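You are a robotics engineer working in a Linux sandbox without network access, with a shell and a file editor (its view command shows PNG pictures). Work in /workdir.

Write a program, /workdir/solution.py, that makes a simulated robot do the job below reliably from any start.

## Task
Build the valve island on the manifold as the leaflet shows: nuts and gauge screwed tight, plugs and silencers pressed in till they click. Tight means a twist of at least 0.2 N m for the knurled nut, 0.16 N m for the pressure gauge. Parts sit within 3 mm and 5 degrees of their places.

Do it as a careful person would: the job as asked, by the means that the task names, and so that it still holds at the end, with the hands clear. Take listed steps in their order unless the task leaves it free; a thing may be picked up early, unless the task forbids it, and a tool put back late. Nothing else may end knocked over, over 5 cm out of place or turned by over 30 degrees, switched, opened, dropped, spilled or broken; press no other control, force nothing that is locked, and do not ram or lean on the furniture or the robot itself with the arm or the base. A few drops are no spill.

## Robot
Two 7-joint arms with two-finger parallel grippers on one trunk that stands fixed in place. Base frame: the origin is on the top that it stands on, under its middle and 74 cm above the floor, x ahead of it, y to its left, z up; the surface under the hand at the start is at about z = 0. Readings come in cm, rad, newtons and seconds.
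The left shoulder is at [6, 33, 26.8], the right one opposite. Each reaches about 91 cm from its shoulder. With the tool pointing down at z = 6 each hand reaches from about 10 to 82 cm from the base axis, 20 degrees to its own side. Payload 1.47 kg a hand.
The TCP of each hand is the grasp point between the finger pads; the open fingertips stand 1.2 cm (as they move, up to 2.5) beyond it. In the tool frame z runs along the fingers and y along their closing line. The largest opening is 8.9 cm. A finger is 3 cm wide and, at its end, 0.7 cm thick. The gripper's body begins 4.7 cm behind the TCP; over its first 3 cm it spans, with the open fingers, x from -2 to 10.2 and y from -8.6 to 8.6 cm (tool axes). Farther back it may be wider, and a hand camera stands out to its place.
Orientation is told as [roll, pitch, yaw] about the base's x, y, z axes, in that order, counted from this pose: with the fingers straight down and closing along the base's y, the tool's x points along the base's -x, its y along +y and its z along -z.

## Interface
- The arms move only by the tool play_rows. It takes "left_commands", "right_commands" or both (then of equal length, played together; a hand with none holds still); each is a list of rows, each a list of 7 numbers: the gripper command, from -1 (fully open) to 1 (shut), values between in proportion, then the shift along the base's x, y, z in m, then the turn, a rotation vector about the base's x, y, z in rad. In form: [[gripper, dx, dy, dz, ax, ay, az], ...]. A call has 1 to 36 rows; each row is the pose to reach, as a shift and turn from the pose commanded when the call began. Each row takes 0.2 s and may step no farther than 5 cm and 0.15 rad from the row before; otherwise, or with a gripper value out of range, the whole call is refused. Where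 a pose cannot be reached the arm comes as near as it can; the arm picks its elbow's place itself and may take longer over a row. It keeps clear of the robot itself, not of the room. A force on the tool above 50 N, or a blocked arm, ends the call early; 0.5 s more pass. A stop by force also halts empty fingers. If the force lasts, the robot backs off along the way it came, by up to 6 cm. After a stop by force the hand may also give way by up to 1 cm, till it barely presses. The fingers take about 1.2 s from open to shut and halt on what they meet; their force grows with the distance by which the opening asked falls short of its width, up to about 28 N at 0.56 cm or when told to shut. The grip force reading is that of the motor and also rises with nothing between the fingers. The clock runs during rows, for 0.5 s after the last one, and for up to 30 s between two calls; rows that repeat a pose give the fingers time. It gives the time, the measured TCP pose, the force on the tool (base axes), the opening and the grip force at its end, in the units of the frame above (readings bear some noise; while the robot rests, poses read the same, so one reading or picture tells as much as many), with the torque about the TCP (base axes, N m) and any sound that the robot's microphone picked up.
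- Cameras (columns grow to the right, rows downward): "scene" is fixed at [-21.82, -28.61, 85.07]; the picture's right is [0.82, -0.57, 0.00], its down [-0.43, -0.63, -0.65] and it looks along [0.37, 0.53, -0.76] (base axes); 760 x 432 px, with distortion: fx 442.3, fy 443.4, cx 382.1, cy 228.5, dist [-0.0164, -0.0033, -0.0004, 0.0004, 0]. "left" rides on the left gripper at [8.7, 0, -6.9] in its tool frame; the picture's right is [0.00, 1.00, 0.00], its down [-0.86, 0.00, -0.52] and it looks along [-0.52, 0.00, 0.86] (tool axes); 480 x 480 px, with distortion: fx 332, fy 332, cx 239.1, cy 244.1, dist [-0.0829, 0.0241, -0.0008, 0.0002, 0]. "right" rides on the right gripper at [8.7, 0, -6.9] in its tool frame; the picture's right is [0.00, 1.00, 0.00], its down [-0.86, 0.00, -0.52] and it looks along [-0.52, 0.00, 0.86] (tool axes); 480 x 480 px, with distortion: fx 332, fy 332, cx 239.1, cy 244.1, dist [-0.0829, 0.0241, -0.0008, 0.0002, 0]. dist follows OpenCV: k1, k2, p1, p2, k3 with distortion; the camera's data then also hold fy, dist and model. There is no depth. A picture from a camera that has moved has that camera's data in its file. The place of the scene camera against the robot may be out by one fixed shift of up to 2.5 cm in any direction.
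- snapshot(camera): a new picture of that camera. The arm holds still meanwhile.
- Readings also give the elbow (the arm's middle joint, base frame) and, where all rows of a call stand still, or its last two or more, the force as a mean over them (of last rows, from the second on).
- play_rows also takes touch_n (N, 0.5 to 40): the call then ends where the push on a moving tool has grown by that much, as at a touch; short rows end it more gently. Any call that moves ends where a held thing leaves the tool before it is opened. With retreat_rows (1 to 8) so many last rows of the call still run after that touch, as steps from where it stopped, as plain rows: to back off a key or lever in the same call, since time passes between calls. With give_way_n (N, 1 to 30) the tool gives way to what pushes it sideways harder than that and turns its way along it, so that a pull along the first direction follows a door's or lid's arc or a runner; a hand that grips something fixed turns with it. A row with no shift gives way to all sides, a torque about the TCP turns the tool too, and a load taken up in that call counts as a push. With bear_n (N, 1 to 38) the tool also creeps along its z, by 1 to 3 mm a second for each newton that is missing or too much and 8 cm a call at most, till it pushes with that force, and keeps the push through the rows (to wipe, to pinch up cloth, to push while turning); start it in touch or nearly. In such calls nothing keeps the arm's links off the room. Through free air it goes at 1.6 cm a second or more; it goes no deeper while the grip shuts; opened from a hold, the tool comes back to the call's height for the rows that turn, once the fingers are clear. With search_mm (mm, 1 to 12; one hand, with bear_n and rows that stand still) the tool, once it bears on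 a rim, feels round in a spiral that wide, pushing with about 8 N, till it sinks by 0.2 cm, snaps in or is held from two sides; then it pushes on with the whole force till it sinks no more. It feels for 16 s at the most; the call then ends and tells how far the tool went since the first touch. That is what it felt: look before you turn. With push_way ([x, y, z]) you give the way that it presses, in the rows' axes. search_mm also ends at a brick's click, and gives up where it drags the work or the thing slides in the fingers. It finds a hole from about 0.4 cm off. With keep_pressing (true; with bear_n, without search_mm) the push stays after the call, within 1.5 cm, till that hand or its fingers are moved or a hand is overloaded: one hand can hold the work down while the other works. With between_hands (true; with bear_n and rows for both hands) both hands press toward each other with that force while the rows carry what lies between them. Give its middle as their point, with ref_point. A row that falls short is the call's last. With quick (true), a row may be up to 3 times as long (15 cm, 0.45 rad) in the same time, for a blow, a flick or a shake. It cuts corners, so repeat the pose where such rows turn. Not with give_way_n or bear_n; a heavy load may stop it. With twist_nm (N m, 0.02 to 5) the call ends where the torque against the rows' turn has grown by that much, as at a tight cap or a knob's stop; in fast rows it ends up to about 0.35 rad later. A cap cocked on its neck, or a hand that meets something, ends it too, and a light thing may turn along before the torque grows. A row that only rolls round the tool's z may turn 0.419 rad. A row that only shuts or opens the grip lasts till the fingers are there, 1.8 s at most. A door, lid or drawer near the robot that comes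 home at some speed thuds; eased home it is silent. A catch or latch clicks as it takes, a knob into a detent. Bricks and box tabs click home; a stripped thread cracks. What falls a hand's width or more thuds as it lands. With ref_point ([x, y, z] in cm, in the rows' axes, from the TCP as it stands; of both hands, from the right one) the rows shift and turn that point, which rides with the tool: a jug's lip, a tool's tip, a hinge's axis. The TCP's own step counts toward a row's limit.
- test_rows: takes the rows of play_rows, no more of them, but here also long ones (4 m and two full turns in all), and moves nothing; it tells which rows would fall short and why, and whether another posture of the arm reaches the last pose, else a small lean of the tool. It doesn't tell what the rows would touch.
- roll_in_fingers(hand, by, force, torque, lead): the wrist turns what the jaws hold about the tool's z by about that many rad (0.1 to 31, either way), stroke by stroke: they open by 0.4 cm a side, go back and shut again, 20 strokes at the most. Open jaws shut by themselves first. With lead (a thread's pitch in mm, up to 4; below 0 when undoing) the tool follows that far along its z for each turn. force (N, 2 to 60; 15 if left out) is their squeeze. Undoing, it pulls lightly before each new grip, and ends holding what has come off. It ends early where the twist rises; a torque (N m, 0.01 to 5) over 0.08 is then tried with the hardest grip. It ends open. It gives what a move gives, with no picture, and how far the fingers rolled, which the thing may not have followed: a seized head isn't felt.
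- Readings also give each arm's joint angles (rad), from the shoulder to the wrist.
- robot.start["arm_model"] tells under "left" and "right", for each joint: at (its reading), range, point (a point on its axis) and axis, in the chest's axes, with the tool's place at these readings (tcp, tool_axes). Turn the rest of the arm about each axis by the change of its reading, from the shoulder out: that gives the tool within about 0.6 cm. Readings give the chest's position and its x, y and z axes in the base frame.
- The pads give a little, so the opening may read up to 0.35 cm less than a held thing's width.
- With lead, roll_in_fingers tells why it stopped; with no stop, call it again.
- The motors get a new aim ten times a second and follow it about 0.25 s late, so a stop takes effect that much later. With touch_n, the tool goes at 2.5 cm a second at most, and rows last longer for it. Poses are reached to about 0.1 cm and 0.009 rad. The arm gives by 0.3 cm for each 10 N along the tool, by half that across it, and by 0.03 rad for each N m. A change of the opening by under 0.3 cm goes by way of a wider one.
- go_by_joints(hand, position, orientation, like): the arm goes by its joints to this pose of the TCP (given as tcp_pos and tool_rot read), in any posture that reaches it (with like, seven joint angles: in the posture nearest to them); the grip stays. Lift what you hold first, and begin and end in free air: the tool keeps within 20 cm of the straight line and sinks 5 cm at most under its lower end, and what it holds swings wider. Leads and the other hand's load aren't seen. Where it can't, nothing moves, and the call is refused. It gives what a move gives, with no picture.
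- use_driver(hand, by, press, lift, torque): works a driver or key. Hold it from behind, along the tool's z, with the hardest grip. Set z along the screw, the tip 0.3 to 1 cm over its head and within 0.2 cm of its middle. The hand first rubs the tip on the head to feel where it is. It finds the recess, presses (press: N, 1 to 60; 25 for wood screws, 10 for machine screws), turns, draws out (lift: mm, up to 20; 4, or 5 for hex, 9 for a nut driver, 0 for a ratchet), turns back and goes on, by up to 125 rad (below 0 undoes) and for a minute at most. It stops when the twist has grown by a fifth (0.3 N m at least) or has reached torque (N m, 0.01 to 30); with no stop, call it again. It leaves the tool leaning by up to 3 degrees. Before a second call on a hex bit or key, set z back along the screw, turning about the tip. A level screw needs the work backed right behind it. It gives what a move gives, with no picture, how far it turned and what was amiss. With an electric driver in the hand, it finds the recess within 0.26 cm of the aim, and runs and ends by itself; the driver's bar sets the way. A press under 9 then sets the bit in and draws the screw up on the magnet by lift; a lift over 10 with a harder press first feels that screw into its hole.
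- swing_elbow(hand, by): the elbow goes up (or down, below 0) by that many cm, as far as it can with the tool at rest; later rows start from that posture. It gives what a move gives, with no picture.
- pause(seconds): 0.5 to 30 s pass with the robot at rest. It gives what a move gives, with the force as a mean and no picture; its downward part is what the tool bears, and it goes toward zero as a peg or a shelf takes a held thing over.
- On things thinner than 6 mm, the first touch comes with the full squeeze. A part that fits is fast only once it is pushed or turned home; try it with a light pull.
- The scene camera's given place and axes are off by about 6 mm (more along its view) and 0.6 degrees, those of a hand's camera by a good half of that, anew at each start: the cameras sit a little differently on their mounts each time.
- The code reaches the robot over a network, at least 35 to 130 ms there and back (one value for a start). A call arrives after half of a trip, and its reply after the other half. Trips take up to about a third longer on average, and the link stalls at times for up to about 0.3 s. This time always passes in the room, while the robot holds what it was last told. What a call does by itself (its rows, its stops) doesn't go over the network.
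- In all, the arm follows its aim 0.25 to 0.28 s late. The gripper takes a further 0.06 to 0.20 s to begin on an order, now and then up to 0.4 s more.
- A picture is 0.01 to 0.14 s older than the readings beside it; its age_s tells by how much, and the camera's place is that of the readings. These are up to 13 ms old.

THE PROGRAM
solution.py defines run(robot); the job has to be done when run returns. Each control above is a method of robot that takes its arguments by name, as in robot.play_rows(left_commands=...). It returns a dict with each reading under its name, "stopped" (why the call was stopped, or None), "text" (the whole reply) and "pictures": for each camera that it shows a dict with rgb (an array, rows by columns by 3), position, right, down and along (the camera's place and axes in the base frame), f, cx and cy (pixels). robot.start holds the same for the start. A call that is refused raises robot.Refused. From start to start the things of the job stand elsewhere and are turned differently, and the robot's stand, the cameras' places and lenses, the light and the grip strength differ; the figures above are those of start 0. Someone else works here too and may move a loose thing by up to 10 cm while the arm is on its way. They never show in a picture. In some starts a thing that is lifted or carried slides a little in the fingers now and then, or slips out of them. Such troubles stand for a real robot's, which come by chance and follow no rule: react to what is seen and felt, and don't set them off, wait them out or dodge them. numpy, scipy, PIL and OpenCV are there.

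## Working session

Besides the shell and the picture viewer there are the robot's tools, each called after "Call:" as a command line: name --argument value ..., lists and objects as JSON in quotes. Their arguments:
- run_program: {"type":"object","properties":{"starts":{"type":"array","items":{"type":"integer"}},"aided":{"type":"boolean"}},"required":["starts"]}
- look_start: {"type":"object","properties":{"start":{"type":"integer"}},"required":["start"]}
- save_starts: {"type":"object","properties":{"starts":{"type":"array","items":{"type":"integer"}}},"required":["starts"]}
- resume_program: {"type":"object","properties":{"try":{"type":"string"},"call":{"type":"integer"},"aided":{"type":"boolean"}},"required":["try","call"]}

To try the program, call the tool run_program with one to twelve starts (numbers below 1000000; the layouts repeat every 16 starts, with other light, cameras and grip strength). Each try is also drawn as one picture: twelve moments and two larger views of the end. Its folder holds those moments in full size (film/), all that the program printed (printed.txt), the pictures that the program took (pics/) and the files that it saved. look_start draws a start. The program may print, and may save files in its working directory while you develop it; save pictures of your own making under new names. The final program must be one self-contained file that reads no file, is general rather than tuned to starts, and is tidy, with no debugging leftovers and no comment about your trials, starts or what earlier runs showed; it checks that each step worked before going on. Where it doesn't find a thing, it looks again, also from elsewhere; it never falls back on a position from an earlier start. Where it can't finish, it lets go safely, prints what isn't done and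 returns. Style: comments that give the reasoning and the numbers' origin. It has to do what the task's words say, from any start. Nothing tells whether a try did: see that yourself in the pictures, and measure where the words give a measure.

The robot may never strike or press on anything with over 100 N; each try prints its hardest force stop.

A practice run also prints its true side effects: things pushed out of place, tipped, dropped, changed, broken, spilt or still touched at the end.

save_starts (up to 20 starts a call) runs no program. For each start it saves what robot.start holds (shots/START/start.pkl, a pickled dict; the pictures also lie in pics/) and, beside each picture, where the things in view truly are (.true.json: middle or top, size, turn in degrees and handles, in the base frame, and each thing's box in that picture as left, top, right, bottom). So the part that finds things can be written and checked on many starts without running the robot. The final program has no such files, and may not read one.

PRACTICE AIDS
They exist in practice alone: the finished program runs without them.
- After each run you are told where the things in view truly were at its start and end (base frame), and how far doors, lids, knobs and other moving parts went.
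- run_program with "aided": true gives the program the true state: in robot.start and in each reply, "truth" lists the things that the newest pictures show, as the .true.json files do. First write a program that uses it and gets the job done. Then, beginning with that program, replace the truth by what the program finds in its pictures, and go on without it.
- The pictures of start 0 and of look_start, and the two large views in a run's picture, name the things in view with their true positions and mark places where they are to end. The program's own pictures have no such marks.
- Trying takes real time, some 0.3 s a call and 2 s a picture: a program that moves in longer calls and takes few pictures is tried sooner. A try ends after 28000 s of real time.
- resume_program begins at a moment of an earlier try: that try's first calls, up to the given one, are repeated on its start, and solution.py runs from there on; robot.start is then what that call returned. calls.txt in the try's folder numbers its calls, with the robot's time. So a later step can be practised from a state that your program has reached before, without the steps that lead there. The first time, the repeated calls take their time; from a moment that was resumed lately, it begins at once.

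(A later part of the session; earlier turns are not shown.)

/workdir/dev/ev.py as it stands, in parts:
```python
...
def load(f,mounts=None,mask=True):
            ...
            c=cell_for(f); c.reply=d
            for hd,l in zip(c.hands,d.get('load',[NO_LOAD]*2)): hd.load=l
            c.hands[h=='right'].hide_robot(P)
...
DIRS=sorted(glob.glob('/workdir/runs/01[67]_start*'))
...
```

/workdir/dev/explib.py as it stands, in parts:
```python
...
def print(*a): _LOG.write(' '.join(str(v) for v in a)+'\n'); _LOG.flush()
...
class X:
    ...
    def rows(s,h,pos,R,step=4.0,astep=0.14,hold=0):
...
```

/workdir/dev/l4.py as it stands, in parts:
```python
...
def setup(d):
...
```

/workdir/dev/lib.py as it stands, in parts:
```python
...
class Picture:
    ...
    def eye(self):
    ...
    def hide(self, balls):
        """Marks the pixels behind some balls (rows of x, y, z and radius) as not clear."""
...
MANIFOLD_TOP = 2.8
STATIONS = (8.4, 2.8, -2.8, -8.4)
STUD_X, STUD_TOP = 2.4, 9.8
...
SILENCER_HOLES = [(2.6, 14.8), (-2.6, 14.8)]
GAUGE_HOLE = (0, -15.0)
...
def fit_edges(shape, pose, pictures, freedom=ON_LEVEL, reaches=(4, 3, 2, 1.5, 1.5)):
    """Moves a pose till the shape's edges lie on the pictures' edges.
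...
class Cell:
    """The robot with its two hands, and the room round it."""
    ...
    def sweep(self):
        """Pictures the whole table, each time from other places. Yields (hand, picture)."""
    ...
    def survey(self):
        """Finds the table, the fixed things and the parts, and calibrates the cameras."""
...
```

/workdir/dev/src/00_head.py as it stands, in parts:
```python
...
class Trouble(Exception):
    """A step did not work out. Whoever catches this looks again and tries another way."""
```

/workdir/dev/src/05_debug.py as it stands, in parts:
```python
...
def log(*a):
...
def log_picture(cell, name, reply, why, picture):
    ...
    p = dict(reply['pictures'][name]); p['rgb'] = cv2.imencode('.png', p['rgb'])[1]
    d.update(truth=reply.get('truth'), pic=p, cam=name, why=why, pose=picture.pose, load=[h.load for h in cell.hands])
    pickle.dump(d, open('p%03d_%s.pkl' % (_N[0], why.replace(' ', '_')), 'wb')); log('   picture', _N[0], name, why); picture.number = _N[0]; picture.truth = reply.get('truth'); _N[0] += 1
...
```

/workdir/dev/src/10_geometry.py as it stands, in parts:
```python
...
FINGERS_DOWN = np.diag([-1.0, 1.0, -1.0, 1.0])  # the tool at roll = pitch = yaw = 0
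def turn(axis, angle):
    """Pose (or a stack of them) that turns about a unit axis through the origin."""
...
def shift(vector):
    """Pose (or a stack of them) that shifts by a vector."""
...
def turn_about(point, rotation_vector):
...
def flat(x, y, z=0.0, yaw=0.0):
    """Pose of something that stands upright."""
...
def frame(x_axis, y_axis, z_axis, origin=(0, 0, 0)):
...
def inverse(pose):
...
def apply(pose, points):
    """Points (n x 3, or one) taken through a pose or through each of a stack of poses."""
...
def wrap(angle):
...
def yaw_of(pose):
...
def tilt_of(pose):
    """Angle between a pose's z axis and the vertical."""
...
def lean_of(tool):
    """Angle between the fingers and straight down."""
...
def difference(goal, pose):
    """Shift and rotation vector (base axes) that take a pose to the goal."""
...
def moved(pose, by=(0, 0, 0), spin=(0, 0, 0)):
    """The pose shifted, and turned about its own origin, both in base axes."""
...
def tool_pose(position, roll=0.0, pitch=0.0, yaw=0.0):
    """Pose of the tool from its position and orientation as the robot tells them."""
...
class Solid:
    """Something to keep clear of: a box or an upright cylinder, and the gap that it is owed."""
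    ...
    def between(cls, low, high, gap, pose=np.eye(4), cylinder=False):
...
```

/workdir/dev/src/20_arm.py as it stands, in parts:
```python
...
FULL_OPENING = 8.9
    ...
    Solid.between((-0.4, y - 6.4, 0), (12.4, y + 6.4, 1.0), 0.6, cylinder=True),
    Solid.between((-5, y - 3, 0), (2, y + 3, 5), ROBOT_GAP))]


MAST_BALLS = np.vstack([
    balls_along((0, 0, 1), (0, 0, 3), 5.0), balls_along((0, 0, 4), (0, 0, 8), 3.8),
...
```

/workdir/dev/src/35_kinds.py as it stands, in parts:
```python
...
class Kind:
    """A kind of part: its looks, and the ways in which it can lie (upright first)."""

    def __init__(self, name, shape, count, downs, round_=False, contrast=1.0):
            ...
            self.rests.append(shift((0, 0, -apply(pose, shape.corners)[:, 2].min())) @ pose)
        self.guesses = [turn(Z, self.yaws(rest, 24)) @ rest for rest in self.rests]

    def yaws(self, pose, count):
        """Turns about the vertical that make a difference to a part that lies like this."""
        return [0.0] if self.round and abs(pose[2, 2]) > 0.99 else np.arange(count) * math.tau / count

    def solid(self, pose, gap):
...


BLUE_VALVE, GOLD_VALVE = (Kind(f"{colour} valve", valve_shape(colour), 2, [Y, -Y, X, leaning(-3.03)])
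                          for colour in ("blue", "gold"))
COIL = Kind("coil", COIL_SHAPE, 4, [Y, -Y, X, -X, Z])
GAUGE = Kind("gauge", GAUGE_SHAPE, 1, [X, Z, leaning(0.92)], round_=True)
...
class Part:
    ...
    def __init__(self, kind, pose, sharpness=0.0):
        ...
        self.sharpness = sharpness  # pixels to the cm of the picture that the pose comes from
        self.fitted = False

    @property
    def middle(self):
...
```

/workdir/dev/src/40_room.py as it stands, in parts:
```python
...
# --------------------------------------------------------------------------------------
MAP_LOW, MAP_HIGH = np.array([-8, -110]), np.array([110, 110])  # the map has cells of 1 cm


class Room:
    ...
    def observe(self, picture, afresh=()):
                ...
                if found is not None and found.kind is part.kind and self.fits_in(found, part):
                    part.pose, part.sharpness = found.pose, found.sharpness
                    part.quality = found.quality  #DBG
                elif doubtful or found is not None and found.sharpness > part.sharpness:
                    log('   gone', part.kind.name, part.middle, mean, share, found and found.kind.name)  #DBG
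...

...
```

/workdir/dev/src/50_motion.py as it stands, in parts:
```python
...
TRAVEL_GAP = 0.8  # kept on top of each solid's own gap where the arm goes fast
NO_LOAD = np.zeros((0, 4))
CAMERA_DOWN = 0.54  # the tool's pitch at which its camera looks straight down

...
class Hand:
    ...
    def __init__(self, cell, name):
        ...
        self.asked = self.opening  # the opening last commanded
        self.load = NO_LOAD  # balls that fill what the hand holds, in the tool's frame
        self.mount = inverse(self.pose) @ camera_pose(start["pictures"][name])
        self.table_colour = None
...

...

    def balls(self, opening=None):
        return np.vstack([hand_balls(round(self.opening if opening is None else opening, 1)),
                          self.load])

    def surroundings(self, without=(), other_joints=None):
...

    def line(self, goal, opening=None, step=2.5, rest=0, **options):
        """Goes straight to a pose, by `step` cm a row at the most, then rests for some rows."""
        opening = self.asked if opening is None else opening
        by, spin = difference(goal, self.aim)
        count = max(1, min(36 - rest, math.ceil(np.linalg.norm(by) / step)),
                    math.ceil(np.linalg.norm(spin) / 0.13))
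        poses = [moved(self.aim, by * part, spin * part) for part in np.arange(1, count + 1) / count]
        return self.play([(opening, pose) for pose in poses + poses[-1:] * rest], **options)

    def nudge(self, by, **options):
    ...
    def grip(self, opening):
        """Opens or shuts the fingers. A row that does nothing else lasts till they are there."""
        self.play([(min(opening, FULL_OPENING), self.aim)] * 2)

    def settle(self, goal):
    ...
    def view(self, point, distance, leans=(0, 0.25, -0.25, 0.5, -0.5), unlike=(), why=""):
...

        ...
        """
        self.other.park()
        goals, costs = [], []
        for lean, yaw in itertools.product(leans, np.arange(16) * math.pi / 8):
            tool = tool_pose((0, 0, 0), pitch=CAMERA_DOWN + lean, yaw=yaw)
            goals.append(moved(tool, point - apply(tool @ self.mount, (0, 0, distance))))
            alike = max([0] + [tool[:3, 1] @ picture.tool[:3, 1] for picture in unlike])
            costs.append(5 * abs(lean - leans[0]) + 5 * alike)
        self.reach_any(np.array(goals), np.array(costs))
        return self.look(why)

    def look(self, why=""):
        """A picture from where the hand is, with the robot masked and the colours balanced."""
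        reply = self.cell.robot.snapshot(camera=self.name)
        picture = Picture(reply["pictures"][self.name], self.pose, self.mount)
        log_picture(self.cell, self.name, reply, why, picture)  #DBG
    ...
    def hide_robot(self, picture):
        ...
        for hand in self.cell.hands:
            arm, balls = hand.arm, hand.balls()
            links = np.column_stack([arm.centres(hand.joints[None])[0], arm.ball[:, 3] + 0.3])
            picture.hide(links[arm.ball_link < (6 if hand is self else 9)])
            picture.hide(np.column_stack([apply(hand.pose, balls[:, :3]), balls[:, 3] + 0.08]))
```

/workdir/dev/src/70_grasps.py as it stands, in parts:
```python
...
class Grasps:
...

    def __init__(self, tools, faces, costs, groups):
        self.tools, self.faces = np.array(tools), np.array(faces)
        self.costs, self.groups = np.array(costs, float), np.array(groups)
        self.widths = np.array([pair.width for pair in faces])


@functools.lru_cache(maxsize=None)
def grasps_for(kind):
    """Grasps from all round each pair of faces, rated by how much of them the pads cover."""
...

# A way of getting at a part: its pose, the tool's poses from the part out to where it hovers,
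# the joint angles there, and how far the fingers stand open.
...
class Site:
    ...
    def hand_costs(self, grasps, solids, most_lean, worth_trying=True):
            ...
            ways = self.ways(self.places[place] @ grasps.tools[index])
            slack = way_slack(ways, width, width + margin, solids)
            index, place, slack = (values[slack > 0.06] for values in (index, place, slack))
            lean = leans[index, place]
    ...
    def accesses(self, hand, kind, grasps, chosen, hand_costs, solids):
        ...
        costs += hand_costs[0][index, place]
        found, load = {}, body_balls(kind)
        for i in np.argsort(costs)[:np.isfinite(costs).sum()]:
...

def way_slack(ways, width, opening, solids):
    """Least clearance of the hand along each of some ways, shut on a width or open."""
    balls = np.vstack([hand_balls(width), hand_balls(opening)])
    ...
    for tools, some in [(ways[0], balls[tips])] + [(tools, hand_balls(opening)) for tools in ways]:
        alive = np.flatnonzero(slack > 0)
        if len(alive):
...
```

View /tmp/a.png

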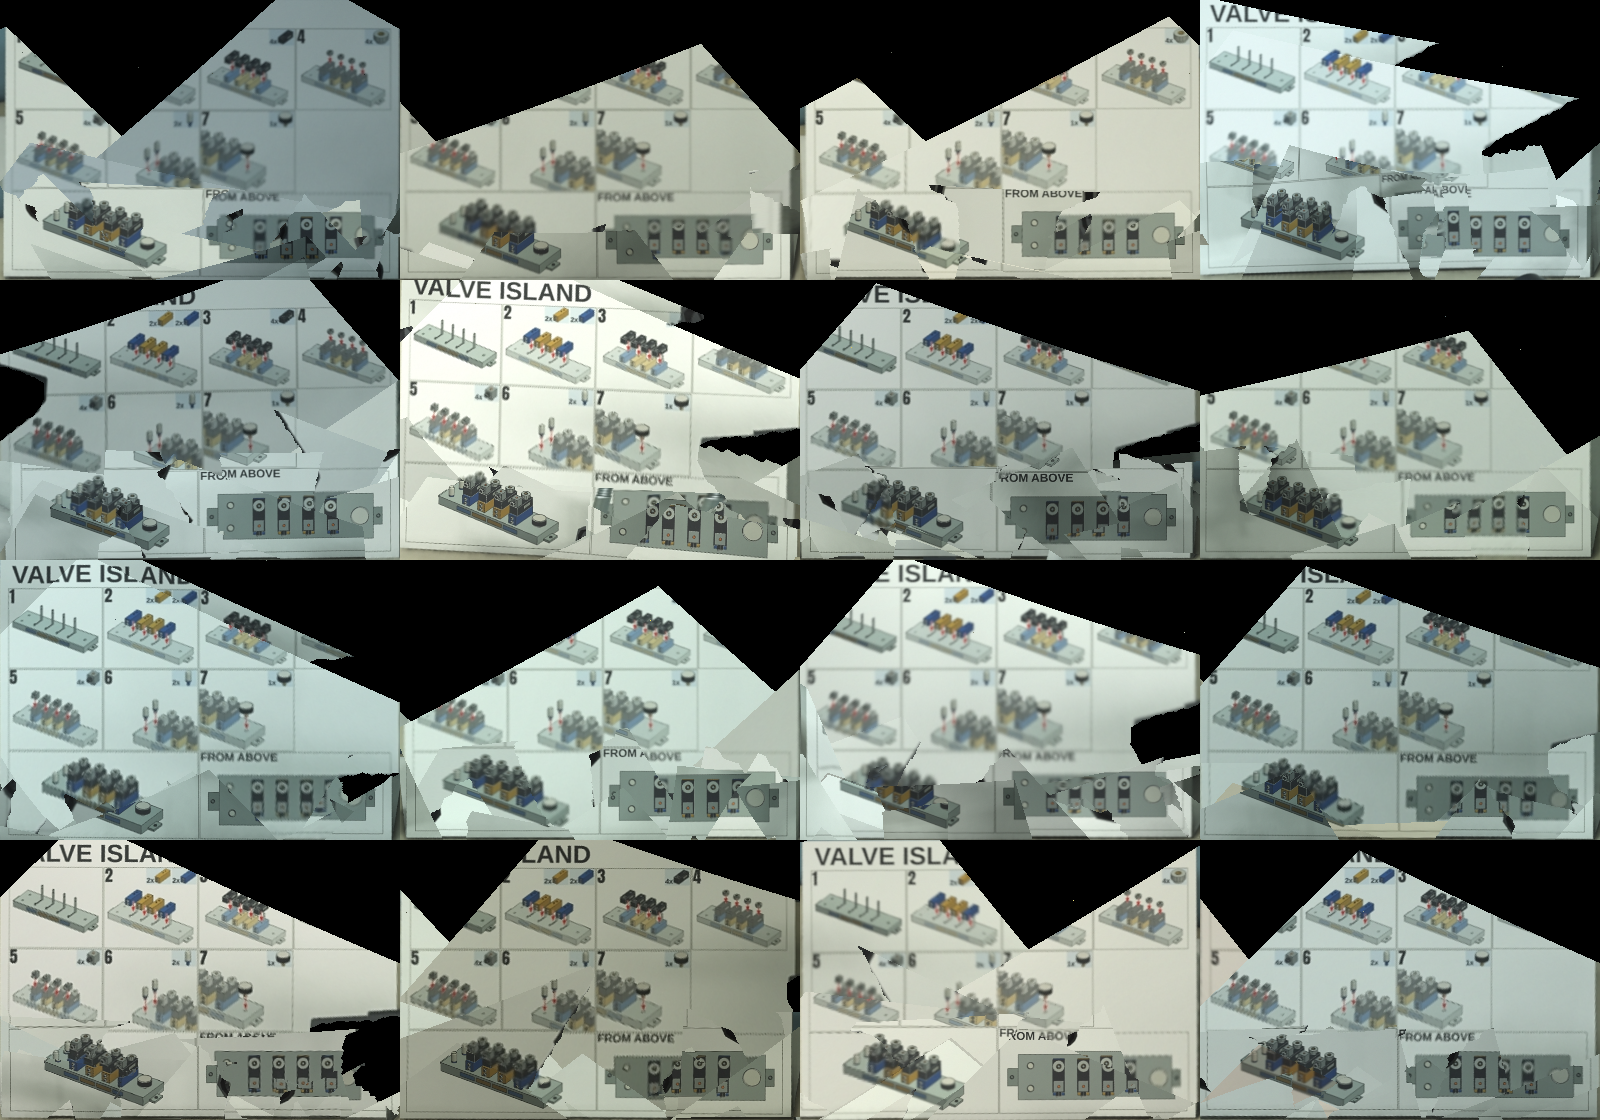

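```bash
cd /workdir/dev; python - <<'E'
p='/workdir/dev/src/70_grasps.py'; s=open(p).read()
s=s.replace('''    def __init__(self, tools, faces, costs, groups):
        self.tools, self.faces = np.array(tools), np.array(faces)
''','''    def __init__(self, tools, faces, costs, groups, leeway=0.1):
        self.tools, self.faces = np.array(tools), np.array(faces)
        self.leeway = leeway  # clearance to spare for a grasp that comes out a little different
''')
s=s.replace("slack = way_slack(ways, width, width + margin, solids)","slack = way_slack(ways, width, width + margin, solids, grasps.leeway)")
s=s.replace("values[slack > 0.06] for","values[slack > grasps.leeway] for")
s=s.replace('''def way_slack(ways, width, opening, solids):
    """Least clearance of the hand along each of some ways, shut on a width or open."""''','''def way_slack(ways, width, opening, solids, needed):
    """Least clearance of the hand along each of some ways, shut on a width or open."""''')
s=s.replace("alive = np.flatnonzero(slack > 0)","alive = np.flatnonzero(slack > needed)")
open(p,'w').write(s)

p='/workdir/dev/src/50_motion.py'; s=open(p).read()
s=s.replace('''        self.load = NO_LOAD  # balls that fill what the hand holds, in the tool's frame
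''','''        self.held = self.faces = None  # the part in the fingers, and the faces that they hold
        self.hold = np.eye(4)  # that part's pose in the tool's frame
''')
s=s.replace('''    def balls(self, opening=None):
        return np.vstack([hand_balls(round(self.opening if opening is None else opening, 1)),
                          self.load])
''','''    def balls(self, loaded=True):
        """Balls that fill the gripper and what it holds, in the tool's frame."""
        balls = hand_balls(round(self.opening, 1))
        if self.held is None or not loaded:
            return balls
        return np.vstack([balls, moved_balls(self.hold, self.held.kind.balls)])
''')
s=s.replace("NO_LOAD = np.zeros((0, 4))\n","")
s=s.replace('''    def line(self, goal, opening=None, step=2.5, rest=0, **options):
        """Goes straight to a pose, by `step` cm a row at the most, then rests for some rows."""
        opening = self.asked if opening is None else opening
        by, spin = difference(goal, self.aim)
        count = max(1, min(36 - rest, math.ceil(np.linalg.norm(by) / step)),
                    math.ceil(np.linalg.norm(spin) / 0.13))
        poses = [moved(self.aim, by * part, spin * part) for part in np.arange(1, count + 1) / count]
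        return self.play([(opening, pose) for pose in poses + poses[-1:] * rest], **options)
''','''    def line(self, *goals, step=2.5, rest=0, **options):
        """Goes straight to each pose, by `step` cm a row at the most, then rests for some rows."""
        poses = []
        for begin, goal in zip((self.aim, *goals), goals):
            by, spin = difference(goal, begin)
            count = max(1, math.ceil(np.linalg.norm(by) / step), math.ceil(np.linalg.norm(spin) / 0.13))
            poses += [moved(begin, by * part, spin * part) for part in np.arange(1, count + 1) / count]
        steps = [(self.asked, pose) for pose in poses + poses[-1:] * rest]
        for first in range(0, len(steps), 36):
            stopped = self.play(steps[first:first + 36], **options)
            if stopped:
                return stopped
        return None
''')
s=s.replace('''        self.play([(min(opening, FULL_OPENING), self.aim)] * 2)
''','''        if abs(opening - self.asked) > 0.05:
            self.play([(opening, self.aim)] * 2)
''')
s=s.replace('''            arm, balls = hand.arm, hand.balls()
''','''            arm, balls = hand.arm, hand.balls(loaded=False)
''')
s=s.replace("picture.hide(np.column_stack([apply(hand.pose, balls[:, :3]), balls[:, 3] + 0.08]))","picture.hide(moved_balls(hand.pose, balls) + (0, 0, 0, 0.08))")
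s=s.replace('''        self.other.park()
        goals, costs = [], []
        for lean, yaw in itertools.product(leans, np.arange(16) * math.pi / 8):
            tool = tool_pose((0, 0, 0), pitch=CAMERA_DOWN + lean, yaw=yaw)
            goals.append(moved(tool, point - apply(tool @ self.mount, (0, 0, distance))))
            alike = max([0] + [tool[:3, 1] @ picture.tool[:3, 1] for picture in unlike])
            costs.append(5 * abs(lean - leans[0]) + 5 * alike)
        self.reach_any(np.array(goals), np.array(costs))
        return self.look(why)
''','''        self.other.park()
        goals, costs = [], []
        for lean, yaw in itertools.product(leans, np.arange(16) * math.pi / 8):
            tool = tool_pose((0, 0, 0), pitch=CAMERA_DOWN + lean, yaw=yaw)
            goals.append(moved(tool, point - apply(tool @ self.mount, (0, 0, distance))))
            alike = max([0] + [tool[:3, 1] @ picture.tool[:3, 1] for picture in unlike])
            costs.append(5 * abs(lean - leans[0]) + 5 * alike)
        # The mast and the arms' columns should not stand in the line of sight.
        eyes = (np.array(goals) @ self.mount)[:, None, :3, 3]
        sight = point + np.linspace(5 / distance, 1, 15)[:, None] * (eyes - point)
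        hidden = AMPLE - clearance(sight, np.zeros(15), FIXED_BODY + COLUMNS)
        self.reach_any(np.array(goals), costs + 1.5 * hidden)
        return self.look(why)
''')
open(p,'w').write(s)

p='/workdir/dev/src/70_grasps.py'; s=open(p).read()
a=s.index('@functools.lru_cache(maxsize=None)\ndef body_balls'); b=s.index('# A way of getting at a part')
s=s[:a]+s[b:]
s=s.replace("found, load = {}, body_balls(kind)","found, load = {}, kind.balls")
open(p,'w').write(s)

p='/workdir/dev/src/20_arm.py'; s=open(p).read()
s=s.replace('''    Solid.between((-5, y - 3, 0), (2, y + 3, 5), ROBOT_GAP))]

''','''    Solid.between((-5, y - 3, 0), (2, y + 3, 5), ROBOT_GAP))]
# The arms' columns stay where they are, whatever the joints do.
COLUMNS = [Solid.capsule((6, y, 0), (6, y, 26.7), 5.2 + ROBOT_GAP) for y in (-33, 33)]
''')
open(p,'w').write(s)

p='/workdir/dev/src/10_geometry.py'; s=open(p).read()
s+='''def moved_balls(pose, balls):
    return np.column_stack([apply(pose, balls[:, :3]), balls[:, 3]])


'''
open(p,'w').write(s)

p='/workdir/dev/src/35_kinds.py'; s=open(p).read()
s=s.replace('''        self.guesses = [turn(Z, self.yaws(rest, 24)) @ rest for rest in self.rests]
''','''        self.guesses = [turn(Z, self.yaws(rest, 24)) @ rest for rest in self.rests]
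        low, size = shape.corners.min(0), np.ptp(shape.corners, axis=0)
        counts = np.ceil(size / 1.8).astype(int)
        centres = low + (np.indices(counts).reshape(3, -1).T + 0.5) * size / counts
        self.balls = np.insert(centres, 3, 0.4 * np.linalg.norm(size / counts), axis=1)
''')
s=s.replace("(upright first)","(upright first, then on end)")
s=s.replace("[Y, -Y, X, leaning(-3.03)]","[X, Y, -Y, leaning(-3.03)]").replace("[Y, -Y, X, -X, Z]","[X, Y, -Y, -X, Z]")
s=s.replace('''        self.fitted = False
''','''        self.fitted = False
        self.moves = 0  # how often it has been set down elsewhere
''')
open(p,'w').write(s)

p='/workdir/dev/src/40_room.py'; s=open(p).read()
s=s.replace('''                    part.pose, part.sharpness = found.pose, found.sharpness
                    part.quality = found.quality  #DBG
''','''                    elsewhere = np.linalg.norm(found.middle - part.middle) > 0.4
                    if elsewhere or doubtful or found.sharpness > min(part.sharpness, SHARP):
                        part.pose, part.sharpness = found.pose, found.sharpness
                        part.quality = found.quality  #DBG
''')
s=s.replace('''# the map has cells of 1 cm
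''','''# the map has cells of 1 cm
SHARP = 10.0  # pixels to the cm that tell a part's ends apart and place it well enough to grasp
''')
open(p,'w').write(s)
p='/workdir/dev/src/05_debug.py'; s=open(p).read()
s=s.replace("load=[h.load for h in cell.hands]","hold=[(h.held and KINDS.index(h.held.kind), h.hold) for h in cell.hands]")
s+='''def log_truth(part, picture, pose=None):
    pose = part.pose if pose is None else pose
    mid = apply(pose, part.kind.shape.middle)
    near = [t for t in getattr(picture, 'truth', None) or [] if all(w in t['name'] for w in part.kind.name.split())]
    if not near: return ''
    t = min(near, key=lambda t: np.linalg.norm(mid - t['centre']))
    return 'TRUTH off %s dyaw %.1f tilt %.1f/%s' % (mid - t['centre'], math.degrees(wrap(yaw_of(pose) - math.radians(t['yaw'] + 90))), math.degrees(tilt_of(pose)), t['tilt'])
def log_plan(plan):
    if plan.hand is None: return 'no plan'
    return '%s cost %.1f w%.1f ' % (plan.hand.name, plan.cost, plan.faces.width) + ' | '.join('%.1f at %s lean %.0f open %.1f q %s' % (a.cost, a.way[0][:3, 3], math.degrees(lean_of(a.way[0])), a.opening, a.joints) for a in plan.accesses)
'''
open(p,'w').write(s)
E
sed -i "s/            for hd,l in zip(c.hands,d.get('load',\[NO_LOAD\]\*2)): hd.load=l//" ev.py
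cat > src/80_handling.py <<'E'
# --------------------------------------------------------------------------------------
# Taking parts and putting them in
# --------------------------------------------------------------------------------------
class Seat:
    """A part's place on the manifold. It meets its stud or hole `depth` cm above that."""

    def __init__(self, name, kind, pose, depth):
        self.name, self.kind, self.pose, self.depth = name, kind, pose, depth
        # A thread is best started with the tool upright, which can turn it at once.
        self.site = Site(same_poses(kind, pose), depth + 0.6, 4.0, lean_cost=2.0 if kind in TIGHT else 0.5)
        self.part = None  # what is in it,
        self.fast = False  # whether that has been felt to be home, clicked or tight,
        self.done = False  # and whether it has then been seen in its place


TIGHT = {NUT: 0.2, GAUGE: 0.16}  # N m, as the task says
CLICKS = (PLUG, SILENCER)


def approach(hand, access):
    """Travels to where an access begins, with the fingers as it wants them."""
    hand.other.park()
    if hand.held is None:
        hand.grip(min(access.opening, hand.asked))
    if effort(hand.joints - access.joints) > 0.05:
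        hand.travel(access.joints)
    if hand.held is None:
        hand.grip(access.opening)


def withdraw(hand, way):
    """Goes back out along a way, straight up at first."""
    rise = way[1][2, 3] - hand.aim[2, 3]
    if rise > 0.1:
        hand.nudge(rise * Z, step=min(0.4 * rise + 0.3, 1.5))
    if hand.line(way[-1]):
        raise Trouble("the hand stopped on its way out")


def take(hand, part, plan):
    """Grips a part and lifts it."""
    access, faces = plan.accesses[0], plan.faces
    try:
        for pose, step in ((access.way[1], 0.5), (access.way[0], 0.3)):
            if hand.line(pose, step=step, touch_n=6):
                raise Trouble(f"the fingers met something on their way to the {part.kind.name}")
        hand.settle(access.way[0])
        hand.grip(0.0)
        if not -0.4 < hand.opening - faces.width < 0.3:
            raise Trouble(f"the fingers shut to {hand.opening:.1f} cm on the {part.kind.name}")
        # The pads draw the faces in between them and square them.
        hold = inverse(hand.pose) @ access.place
        _, axis, _, middle = (hold @ faces.pose)[:3].T
        hand.hold = shift(-middle[1] * Y) @ turn_about(middle, np.cross(axis, Y * np.sign(axis[1]))) @ hold
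        hand.held, hand.faces = part, faces
        hand.cell.room.parts.remove(part)
    except Trouble:
        hand.grip(access.opening)
        part.sharpness = min(part.sharpness, SHARP / 2)
        raise
    finally:
        withdraw(hand, access.way)


def let_go(hand, opening):
    """Opens the fingers and tells the room where the part is."""
    part, hand.held = hand.held, None
    part.pose = hand.pose @ hand.hold
    hand.cell.room.parts.append(part)
    hand.grip(opening)
    return part


def measure_hold(hand):
    """Sees how the part sits in the fingers; it may have slid or tipped between the pads.

    Returns by how many cm that changed what was known.
    """
    picture, shape = hand.look("hold"), hand.held.kind.shape
    known = hand.pose @ hand.hold
    across, closing, along = hand.pose[:3, :3].T
    freedom = np.array([(*0.3 * across, 0, 0, 0), (*0.3 * along, 0, 0, 0), (0, 0, 0, *0.05 * closing)])
    pose, support = fit_edges(shape, known, [picture], freedom, reaches=(5, 3, 2, 2))
    log('   hold', hand.held.kind.name, 'support %.2f' % support, 'change', *difference(inverse(hand.pose) @ pose, hand.hold), log_truth(hand.held, picture, known), log_truth(hand.held, picture, pose))  #DBG
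    middle = apply(known, shape.middle)
    for x, z, pitch in itertools.product((0, -0.5, 0.5, -1.1, 1.1), (0, 0.5, 1.1, -0.5), (0, -0.2, 0.2)):
        if support > 0.6:
            break
        guess = shift(x * across + z * along) @ turn_about(middle, pitch * closing) @ known
        other, other_support = fit_edges(shape, guess, [picture], freedom, reaches=(12, 8, 5, 3, 2, 2))
        if other_support > support + 0.08:
            pose, support = other, other_support
            log('   hold, better', 'support %.2f' % support, 'change', *difference(inverse(hand.pose) @ pose, hand.hold), log_truth(hand.held, picture, pose))  #DBG
    change = np.linalg.norm(apply(pose, shape.corners) - apply(known, shape.corners), axis=1).mean()
    if change < 0.15:  # no more than the error of this picture
        return 0.0
    hand.hold = inverse(hand.pose) @ pose
    return change


def set_down(hand, access):
    """Sets the held part on the table."""
    try:
        if hand.line(access.way[1], step=0.5, touch_n=6):
            raise Trouble("something is in the way where a part was to be set down")
        hand.line(moved(access.way[0], -0.4 * Z), step=0.12, touch_n=2.5)
        part = let_go(hand, access.opening)
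        part.pose, part.sharpness = moved(part.pose, (access.place - part.pose)[2, 3] * Z), SHARP / 2
        part.moves += 1
    finally:
        withdraw(hand, access.way)


class Insertion:
    """Putting the held part into its seat, by feel."""

    # Holes take in what comes within 0.15 cm, so taps this far apart leave no gap.
    TAPS = [(0, 0)] + [(radius * math.cos(angle), radius * math.sin(angle))
                       for radius, count in ((0.2, 6), (0.4, 10))
                       for angle in np.arange(count) * math.tau / count]

    def __init__(self, hand, seat, access):
        self.hand, self.seat, self.access = hand, seat, access
        self.clicked = False

    @property
    def height(self):
        """How far the part stands above its place, if it has not slid in the fingers."""
        return (self.hand.pose @ self.hand.hold)[2, 3] - self.seat.pose[2, 3]

    def sink(self, to, force, step=0.12):
        """Lowers the part to a height, or till it bears. The robot stops 0.25 s late, which at
        0.12 cm a row adds some 4 N. Returns whether it bore."""
        stopped = self.hand.nudge((to - self.height) * Z, step=step, touch_n=force)
        self.clicked |= bool(re.search(r"heard:.*(snap|click)", self.hand.cell.reply["text"]))
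        log('      height', self.height, 'clicked' * self.clicked)  #DBG
        return bool(stopped)

    def run(self):
        hand, seat = self.hand, self.seat
        try:
            self.find_entry()
            if seat.kind in TIGHT:
                self.start_thread()
            else:
                seat.fast = self.click() if seat.kind in CLICKS else self.slide()
            seat.part = let_go(hand, self.access.opening)
            seat.part.pose, seat.part.fitted = seat.pose, True
        finally:
            withdraw(hand, self.access.way)

    def find_entry(self):
        hand, seat = self.hand, self.seat
        home = self.access.place @ inverse(hand.hold)
        for number, offset in enumerate(self.TAPS):
            above = moved(home, (*offset, seat.depth + 0.35))
            if hand.line(above, step=0.5, touch_n=8) and number == 0:
                raise Trouble(f"something is in the way over the place of the {seat.name}")
            hand.settle(above)
            force = 8 if seat.kind in CLICKS else 4
            self.sink(max(seat.depth - 0.9, -0.3), force)
            if self.height < seat.depth - 0.15:
                return
            hand.nudge((seat.depth + 0.35 - self.height) * Z)
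        raise Trouble(f"the {seat.name} finds no way in")

    def give_way(self):
        """Lets the stud, which now guides the part, have its way with the tool."""
        hand = self.hand
        hand.line(moved(hand.aim, (hand.pose - hand.aim)[:3, 3] * (1, 1, 0)))

    def slide(self):
        """Down the stud, and onto the pin that holds the part straight."""
        hand = self.hand
        stud = apply(self.seat.pose, self.seat.kind.shape.prisms[1].base)
        for _ in range(4):
            if not self.sink(0.9, 14, step=0.5):
                break
            self.give_way()
        for yaw in (0, 0, 0.025, -0.05, 0.075, -0.1):  # half a degree is 0.04 cm at the pin
            if yaw:
                hand.line(shift(0.2 * Z) @ turn_about(stud, yaw * Z) @ hand.aim, step=0.2)
            bore = self.sink(-0.5, 10, step=0.15)
            if self.height < 0.13:
                return bore and self.height > -0.2
            self.give_way()
        raise Trouble(f"the {self.seat.name} sticks {self.height:.1f} cm above its place")

    def click(self):
        """Pushes the part past its catch, which takes up to 13 N; the pads slip at about 20 N."""
        if not self.clicked or self.height > 0.13:
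            self.sink(-0.6, 14)
        if abs(self.height) > 0.15:
            return False
        if not self.clicked:  # a click may go unheard: a light pull tells
            self.clicked = bool(self.hand.nudge(0.5 * Z, step=0.07, touch_n=3)) and self.height < 0.2
            self.sink(-0.3, 5)
        return self.clicked

    def start_thread(self):
        """Turns the part under a light push, as far as there is room, before it is let go."""
        hand, axis = self.hand, self.seat.pose[:3, 3]
        poses = np.array([turn_about(axis, -angle * Z) @ hand.aim for angle in np.arange(1, 13) * 0.125])
        joints, solids, count = hand.joints, hand.surroundings(), 0
        balls = hand_balls(self.access.opening)
        for pose in poses:
            (joints,), (valid,) = hand.arm.solve(pose[None], seed=joints)
            if not valid or abs(joints[6]) > 2.6 or hand.slack(joints[None], solids, balls)[0] < 0.1:
                break
            count += 1
        if count:
            hand.play([(0.0, moved(pose, -0.1 * Z)) for pose in poses[:count]], twist_nm=0.2)
            turned = turn_about(axis, difference(hand.aim, self.access.way[0])[1] * Z)
            self.access = self.access._replace(way=turned @ self.access.way)


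def plan_upright(cell, seat, point, width, opening, spans):
    """A hand, and its access with the fingers straight down to a point in a seat's frame, from
    which it can roll clockwise by one of these numbers of sixteenths of half a turn."""
    rolls = turn(Z, -np.arange(32) * math.pi / 16)
    tools = seat.pose @ shift(point) @ rolls @ FINGERS_DOWN @ shift(-fingertip(width) * Z)
    ways = Site(None, 3.5, 4.0).ways(tools)
    slack = way_slack(ways, width, opening, cell.room.solids([seat.part]), 0.05)
    best = (np.inf, None, None, 0)
    for hand, posture in itertools.product(cell.hands, POSTURES):
        costs, joints = arm_costs(hand, ways, [posture])
        costs = np.where(slack > 0.05, costs + 1.2 * np.maximum(0.5 - slack, 0), np.inf)
        for begin, span in itertools.product(range(32), spans):
            index = (begin + np.arange(span + 1)) % 32
            cost = costs[index].max() + (24 / span if span else 0)  # short strokes take longer
            if cost < best[0] and np.abs(np.diff(joints[index], axis=0)).max(initial=0) < 0.5:
                best = (cost, hand, Access(cost, seat.pose, ways[:, begin], joints[begin], opening), span)
    if best[1] is None:
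        raise Trouble(f"no hand gets at the {seat.name} from above")
    log('   upright', best[1].name, 'cost', best[0], 'span', best[3], best[2].joints)  #DBG
    return best[1:]


def press(cell, seat):
    """Presses a part home with the shut fingertips, and feels how high its top then stands."""
    # Valves and coils are pressed over the pin that they sit on, clear of their stud.
    top = seat.kind.shape.corners[:, 2].max() if seat.kind in CLICKS else seat.kind.shape.prisms[0].length
    point = (0 if seat.kind in CLICKS else -1.7, 0, top)
    hand, access, _ = plan_upright(cell, seat, point, 0.0, 0.0, [0])
    approach(hand, access)
    try:
        if not hand.line(moved(access.way[0], 1.7 * Z), step=0.5, touch_n=6):
            hand.settle(hand.aim)
            hand.line(moved(access.way[0], -1.0 * Z), step=0.15, touch_n=20)
        height = hand.pose[2, 3] - access.way[0][2, 3]
        log('   pressed', seat.name, height)  #DBG
    finally:
        withdraw(hand, access.way)
    seat.fast = abs(height) < 0.17
    if not seat.fast:
        raise Trouble(f"the top of the {seat.name} is {height:.1f} cm off its height")
    return hand


class Screwing:
    """Running a nut or the gauge down its thread, stroke by stroke, and tightening it."""

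    def __init__(self, cell, seat):
        self.seat, self.tight = seat, TIGHT[seat.kind]
        faces = FACES[seat.kind][0]
        # The pads are long enough to cover the part all the way down its thread.
        tips = (0, 0, 0.45 if seat.kind is NUT else 1.9)
        self.hand, self.access, span = plan_upright(cell, seat, tips, faces.width, faces.width + 0.9,
                                                    (16, 12, 8, 6, 4))
        self.width = faces.width
        self.stroke = 0.985 * span * math.pi / 16  # just short of half a turn at the most
        self.angle = self.turned = 0.0

    def pose(self, angle, sink=0.0):
        return moved(self.centre, -sink * Z, -angle * Z)

    def roll(self, to, step, opening, **options):
        """Rolls to an angle. Going forward the tool sinks a little faster than the thread does,
        so as to keep a light push on it."""
        angles = np.linspace(self.angle, to, math.ceil(abs(to - self.angle) / step) + 1)
        steps = [(opening, self.pose(angle, 0.03 * angle)) for angle in angles]
        stopped = self.hand.play(steps + steps[-1:], **options)
        reached = to
        if stopped:
            reached = self.stroke / 2 - difference(self.hand.aim, self.pose(self.stroke / 2))[1][2]
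        if opening == 0:
            self.turned += reached - self.angle
        self.angle = reached
        return stopped

    def regrip(self):
        hand = self.hand
        hand.grip(self.access.opening)
        if self.angle and self.roll(0.0, 0.4, self.access.opening):
            raise Trouble(f"the fingers met something round the {self.seat.name}")
        hand.grip(0.0)
        if abs(hand.opening - self.width) > 0.4:
            raise Trouble(f"the fingers shut to {hand.opening:.1f} cm on the {self.seat.name}")

    def tighten(self):
        """Turns on in small steps and reads the twist at rest. Returns the most that it held for
        two steps; that is all the pads can give once they ride over the nut's corners, which they
        do every eighth of a turn."""
        twists, most = [], 0.0
        while most < 1.5 * self.tight and len(twists) < 22:
            if self.angle > self.stroke - 0.05:
                self.regrip()
            self.roll(self.angle + 0.05, 0.05, 0.0)
            twists.append(self.hand.reading("torque")[2])
            most = max(most, np.mean(twists[-2:]) if len(twists) > 1 else 0)
        log('   twists', np.array(twists), 'most', most, 'turned', self.turned)  #DBG
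        return most

    def run(self):
        hand, access = self.hand, self.access
        approach(hand, access)
        try:
            if hand.line(access.way[0], step=0.5, touch_n=6):
                raise Trouble(f"the fingers met something on their way to the {self.seat.name}")
            hand.settle(access.way[0])
            self.centre = hand.aim
            # The threads take 41 and 25 rad. The gauge's wide drum doesn't slip in the pads, so
            # it is turned slowly enough for a stop to come in time.
            while self.turned < 60:
                self.regrip()
                if self.roll(self.stroke, 0.4 if self.seat.kind is NUT else 0.22, 0.0, twist_nm=0.13):
                    self.seat.fast = self.tighten() > 1.1 * self.tight
                if self.seat.fast or abs(hand.joints[2] - access.joints[2]) > 0.4:
                    return hand  # tight; or the elbow has drifted, and the arm has to come anew
            raise Trouble(f"the {self.seat.name} turns without getting tight")
        finally:
            hand.grip(access.opening)
            withdraw(hand, moved_way(access.way, hand.aim))


def moved_way(way, tool):
    """An upright way with the tool rolled as it now is."""
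    way = way.copy()
    way[:, :3, :3] = tool[:3, :3]
    return way


E
cat > src/85_job.py <<'E'
# --------------------------------------------------------------------------------------
# The job
# --------------------------------------------------------------------------------------
def leaflet_seats(manifold):
    """The 19 places in the leaflet's order; stations count from the silencers' end."""
    valves = (BLUE_VALVE, GOLD_VALVE, GOLD_VALVE, BLUE_VALVE)
    # Each layer of a station: its kinds, its x and z, and how far above that it meets its guide.
    layers = ((valves, 0.0, MANIFOLD_TOP, 7.0), ((COIL,) * 4, 0.2, 5.8, 4.0),
              ((NUT,) * 4, STUD_X, 8.6, 1.2), ((PLUG,) * 4, -2.2, 7.82, 0.78))
    seats = [Seat(f"{kind.name} of station {number}", kind, manifold @ flat(x, y, z), depth)
             for kinds, x, z, depth in layers
             for number, (kind, y) in enumerate(zip(kinds, STATIONS), 1)]
    seats += [Seat(f"{name} silencer", SILENCER, manifold @ flat(*hole, 1.42), 1.38)
              for name, hole in zip(("far", "near"), SILENCER_HOLES)]
    return seats + [Seat("gauge", GAUGE, manifold @ flat(*GAUGE_HOLE, 1.7), 1.1)]


class Job:
    def __init__(self, cell):
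        self.cell, self.room = cell, cell.room
        self.seats = leaflet_seats(cell.room.manifold)

    def build(self):
        for seat in self.seats:
            self.fill(seat)

    def fill(self, seat):
        """Takes one step after another from how things stand, till the seat's part is in place."""
        troubles = []
        log('SEAT', seat.name)  #DBG
        for _ in range(60):
            try:
                holder = next((hand for hand in self.cell.hands if hand.held is not None), None)
                if holder is not None:
                    self.deliver(holder, seat)
                elif seat.part is None:
                    self.fetch(seat)
                else:
                    self.finish(seat)
            except Trouble as trouble:
                troubles.append(trouble)
                log('TROUBLE', trouble)  #DBG
            if seat.done:
                return
            if len(troubles) > 12:
                break
        raise Trouble(f"gave up on the {seat.name}" + "".join(f": {last}" for last in troubles[-1:]))

    # ---- choosing ----

    def spot(self, hand, seat, kind, rest):
        """A site on the open table where this hand can leave a part for a hand that can fit it."""
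        def off_best_reach(points, hand):
            return np.maximum(np.abs(np.linalg.norm(points - hand.arm.foot, axis=-1) - 43) - 8, 0)

        points = np.mgrid[10:62:2, -80:80:2, 1:2].reshape(3, -1).T
        points = points[self.room.on_table(points, 8)]
        free = np.min([solid.distance(points) for solid in self.room.solids() + COLUMNS
                       if solid.high[2] > 0.5], 0)
        fitter = min(self.cell.hands, key=lambda hand: off_best_reach(seat.pose[:3, 3], hand))
        merit = np.minimum(free, 10) - 0.25 * (off_best_reach(points, hand) + off_best_reach(points, fitter))
        merit[free < kind.shape.radius + 0.5] = -np.inf
        places = []
        for _ in range(3):
            point = points[merit.argmax()]
            merit[np.linalg.norm(points - point, axis=1) < 8] = -np.inf
            for yaw in kind.yaws(rest, 8):
                pose = turn(Z, yaw) @ rest
                pose = moved(pose, (point - apply(pose, kind.shape.middle)) * (1, 1, 0))
                places.append(same_poses(kind, pose))
        return Site(np.concatenate(places), 1.2, 7.0)

    def plan(self, hands, part, seat):
        """How to get a part, loose or held, to its seat; and whether that goes directly.

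        If not, it is first set down in the open: upright if it can be, or else on end, from where
        a leaning grasp rights it, or else as it lies.
        """
        kind, solids = part.kind, self.room.solids([part])
        if hands[0].held is part:
            sites = []
            grasps = Grasps([inverse(hands[0].hold)], [hands[0].faces], [0], [0], leeway=-0.08)
        else:
            sites = [Site(same_poses(kind, part.pose), 1.2, 7.0, margins=(1.2, 0.6))]
            grasps = grasps_for(kind)
        best = direct = NO_PLAN
        if kind is seat.kind:
            best = direct = plan_grasp(hands, kind, grasps, sites + [seat.site], solids)
        lying = max(kind.rests, key=lambda rest: rest[2, :3] @ part.pose[2, :3])
        for (extra, rest), hand in itertools.product(zip((9, 12, 18), kind.rests[:2] + [lying]), hands):
            extra += 8 * part.moves
            if extra < best.cost:
                plan = plan_grasp([hand], kind, grasps, sites + [self.spot(hand, seat, kind, rest)], solids)
                if plan.cost + extra < best.cost:
                    best = plan._replace(cost=plan.cost + extra)
        log('   plan', kind.name, part.middle, 'tilt %.0f' % math.degrees(tilt_of(part.pose)), 'sharp %.0f' % part.sharpness, 'direct' if best is direct else 'RESTAGE', log_plan(best))  #DBG
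        return best, best is direct

    # ---- looking ----

    def look_at(self, point, distance, afresh=()):
        """Pictures a place with the hand that is better placed for it."""
        hands = sorted(self.cell.hands, key=lambda hand: abs(np.linalg.norm(point - hand.arm.foot) - 38))
        for hand in hands:
            try:
                picture = hand.view(point, distance, leans=(-0.3, 0, -0.54, -0.8, 0.3, -1.1),
                                    unlike=self.last_views(hand, point), why="look")
            except Trouble:
                if hand is hands[-1]:
                    raise
            else:
                self.views.append((hand, point, picture))
                self.room.observe(picture, afresh)
                return picture

    views = []

    def last_views(self, hand, point):
        return [picture for other, place, picture in self.views[-3:]
                if other is hand and np.linalg.norm(place - point) < 3]

    def look_closely(self, part):
        """Looks at a part from up to three sides till it shows sharply; else it isn't there."""
        for distance in (17, 20, 24):
            self.look_at(part.middle, distance, [part])
            if part not in self.room.parts or part.sharpness >= SHARP:
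                return
        self.room.parts.remove(part)

    def loose(self, kind):
        return [part for part in self.room.parts if part.kind is kind and not part.fitted]

    def search(self, kind):
        for _, picture in self.cell.sweep():
            self.room.observe(picture)
            if self.loose(kind):
                return
        raise Trouble(f"no loose {kind.name} is to be seen")

    # ---- the steps ----

    def fetch(self, seat):
        """Goes for the part that is easiest to bring to a seat, and takes it if it is as expected."""
        parts = self.loose(seat.kind)
        if not parts:
            return self.search(seat.kind)
        options = []
        for part in sorted(parts, key=lambda part: (-part.moves, tilt_of(part.pose), -part.sharpness)):
            options.append((*self.plan(self.cell.hands, part, seat), part))
            if options[-1][0].cost < 3.5:
                break
        plan, direct, part = min(options, key=lambda option: option[0].cost)
        if not direct or plan is NO_PLAN:
            blurred = [part for part in parts if part.sharpness < SHARP]
            if blurred:
                return self.look_closely(blurred[0])
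        if plan is NO_PLAN:
            raise Trouble(f"no hand gets at a {seat.kind.name}")

        hand = plan.hand
        approach(hand, plan.accesses[0])
        picture = hand.look("hover")
        self.room.observe(picture, [part])
        log('   seen', part in self.room.parts, 'sharp %.0f' % part.sharpness, log_truth(part, picture))  #DBG
        if part not in self.room.parts:
            return self.look_at(part.middle, 34)  # it can't have been moved far
        if part.sharpness < SHARP:
            return self.look_closely(part)
        plan, _ = self.plan([hand], part, seat)
        if plan is not NO_PLAN:
            access = plan.accesses[0]
            by, spin = difference(access.way[-1], hand.aim)
            if (np.linalg.norm(by) < 2.5 and np.linalg.norm(spin) < 0.3
                    and np.abs(access.joints - hand.joints).max() < 0.5):
                hand.grip(access.opening)
                hand.line(access.way[-1])
                take(hand, part, plan)

    def deliver(self, hand, seat):
        """Brings the held part to its seat, or to where it can be taken better."""
        self.check_grip(hand)
        plan, direct = self.plan([hand], hand.held, seat)
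        if plan is NO_PLAN:
            raise Trouble(f"there is no place for the {hand.held.kind.name} as it is held")
        access = plan.accesses[0]
        approach(hand, access)
        self.check_grip(hand)
        if measure_hold(hand) > 0:
            return
        if direct:
            Insertion(hand, seat, access).run()
        else:
            set_down(hand, access)

    def check_grip(self, hand):
        if hand.opening < hand.faces.width - 0.6:
            kind, hand.held = hand.held.kind, None
            self.look_at(hand.pose[:3, 3] * (1, 1, 0), 34)
            raise Trouble(f"the {kind.name} has slipped out of the fingers")

    def finish(self, seat):
        """Makes a part fast that is in its seat, and sees that it is in its place."""
        if not seat.fast:
            if seat.kind in TIGHT:
                Screwing(self.cell, seat).run()
            else:
                press(self.cell, seat)
            return
        hand = min(self.cell.hands, key=lambda hand: hand.parked)
        picture = hand.look("seated")
        freedom = np.diag([0.1, 0.1, 0.3, 0.02, 0.02, 0.03])
        pose, support = fit_edges(seat.kind.shape, seat.pose, [picture], freedom, reaches=(8, 5, 3, 2, 2))
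        log('   SEATED', seat.name, 'support %.2f' % support, *difference(pose, seat.pose), log_truth(seat.part, picture))  #DBG
        seat.done = True


E
cat > src/90_run.py <<'E'
def run(robot):
    cell, job = Cell(robot), None
    pickle.dump(dict(robot.start), open('start.pkl', 'wb'))  #DBG
    try:
        cell.survey()
        R = cell.room; pickle.dump((R.manifold, R.plate, R.leaflet, R.low, R.high, R.right_limit, {h.name: h.mount for h in cell.hands}), open('room.pkl', 'wb')); log('SURVEY', [sum(p.kind is k for p in R.parts) for k in KINDS])  #DBG
        job = Job(cell)
        job.build()
    except Trouble as trouble:
        print(trouble)
    except Exception: log(traceback.format_exc()); print(traceback.format_exc()[-600:])  #DBG
    for hand in cell.hands:
        hand.park()
    print("done", job and sum(seat.done for seat in job.seats), cell.reply["time"])
E
python build.py lib; python build.py
cat > l6.py <<'E'
from l4 import *
for s,pos in ((31,(18.8,-34.5)),(33,(18.6,-15.3)),(38,(8.9,6.8)),(38,(42.2,-41.6)),(39,(16.3,-29.9)),(30,(45.2,4.75)),(28,(42.2,-50.9)),(31,(41.3,-41.8)),(42,(9,-19.4)),(40,(11.7,24.3))):
    d=[x for x in DIRS if x.endswith(str(s))][0]; c,R=setup(d); J=Job(c)
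    p=min(R.parts,key=lambda p:np.linalg.norm(p.middle[:2]-pos))
    for seat in J.seats:
        if seat.kind is p.kind: break
        for q in J.loose(seat.kind)[:1]: R.parts.remove(q)
        q=Part(seat.kind,seat.pose); q.fitted=True; R.parts.append(q)
    t=time.time(); P,direct=J.plan(c.hands,p,seat); print(s,p.kind.name,p.middle,direct,log_plan(P),'%.1fs'%(time.time()-t))
    if P.hand: print('       tilt after',math.degrees(tilt_of(P.accesses[1].place)))
E
export OMP_NUM_THREADS=1 OPENBLAS_NUM_THREADS=1; python l6.py
```

```text
/workdir/dev/lib.py 2401 lines
/workdir/solution.py 2401 lines
31 plug [ 18.79 -34.45   1.59] True no plan 2.1s
33 plug [ 18.65 -15.28   1.1 ] False left cost 22.9 w3.2 1.9 at [ 17.7  -15.73   3.05] lean 0 open 4.4 q [ 1.34  0.25  0.    2.08 -0.    0.81 -1.37] | 0.5 at [41.04 24.    3.05] lean 0 open 4.0 q [ 0.25 -0.17  0.    2.59 -0.    0.72  0.25] 3.1s
       tilt after 89.99999999999999
38 blue valve [8.94 6.8  1.7 ] True left cost 8.3 w2.6 5.6 at [8.68 8.21 3.34] lean 15 open 3.8 q [ 2.28 -0.46 -0.5   2.78  2.56 -0.6   0.86] | 1.3 at [24.35 -2.59  6.14] lean 15 open 3.4 q [ 1.23 -0.24  0.    2.48 -0.33  0.83 -1.7 ] 1.1s
       tilt after 0.0
38 plug [ 42.24 -41.58   1.1 ] True right cost 16.6 w3.5 4.4 at [ 43.82 -41.61   3.16] lean 15 open 4.7 q [ 0.39  0.18 -0.6   2.19  0.06  1.06  2.92] | 8.9 at [23.28 -0.53 10.99] lean 75 open 4.3 q [ 0.76  1.36  1.2   1.05 -0.88  2.65  0.32] 1.6s
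       tilt after 0.0
39 gauge [ 16.28 -29.91   2.1 ] False left cost 16.0 w4.2 2.6 at [ 16.16 -29.92   3.55] lean 30 open 5.4 q [1.19 0.84 0.   1.19 0.52 1.31 1.08] | 1.4 at [39.91 23.91  3.55] lean 30 open 5.0 q [-0.02  0.14  0.    2.25  0.38  1.18  0.54] 5.2s
       tilt after 89.99999999999999
30 plug [45.22  4.75  1.1 ] True left cost 10.7 w3.5 2.9 at [46.8   4.77  3.16] lean 15 open 4.7 q [ 0.53  0.43  0.    1.78  0.15  1.15 -2.67] | 4.5 at [28.28 34.46 10.99] lean 75 open 4.3 q [-0.93  0.23  0.    2.45  0.62  1.68  0.27] 1.7s
       tilt after 0.0
28 plug [ 42.19 -50.89   1.1 ] True right cost 11.7 w3.5 2.5 at [ 44.09 -51.87   3.13] lean 45 open 4.7 q [-0.47  0.87  0.    1.2   0.01  1.86  0.01] | 5.2 at [23.27 -4.63 11.55] lean 45 open 4.3 q [-0.33 -0.19  0.5   2.88 -1.79 -0.89  0.58] 3.6s
       tilt after 0.0
31 gauge [ 41.27 -41.79   2.1 ] True right cost 11.8 w4.2 1.3 at [ 42.5  -40.54   4.09] lean 15 open 5.4 q [-0.06 -0.    0.    2.36 -0.24  0.97 -0.7 ] | 10.3 at [ 24.58 -37.4    5.39] lean 75 open 5.0 q [-0.25  0.6  -1.2   2.79  1.01  1.83  2.93] 12.9s
       tilt after 0.0
42 plug [  9.03 -19.36   1.73] True left cost 11.9 w2.2 6.7 at [  6.47 -19.57   2.88] lean 60 open 3.4 q [ 2.82  1.34 -1.2   1.55  0.21  1.29  1.82] | 3.2 at [17.12 12.38 11.98] lean 30 open 3.0 q [ 1.65 -0.94  0.    2.99 -0.56  1.2  -1.25] 1.9s
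       tilt after 0.0
40 coil [11.71 24.26  1.38] True left cost 7.5 w2.8 3.1 at [14.83 26.13  3.4 ] lean 45 open 4.0 q [-0.15 -0.26  0.    2.81  0.28  1.34  0.22] | 2.6 at [29.83 -7.58  9.2 ] lean 45 open 3.6 q [0.74 0.56 0.   1.53 0.5  1.67 0.63] 0.8s
       tilt after 0.0
```

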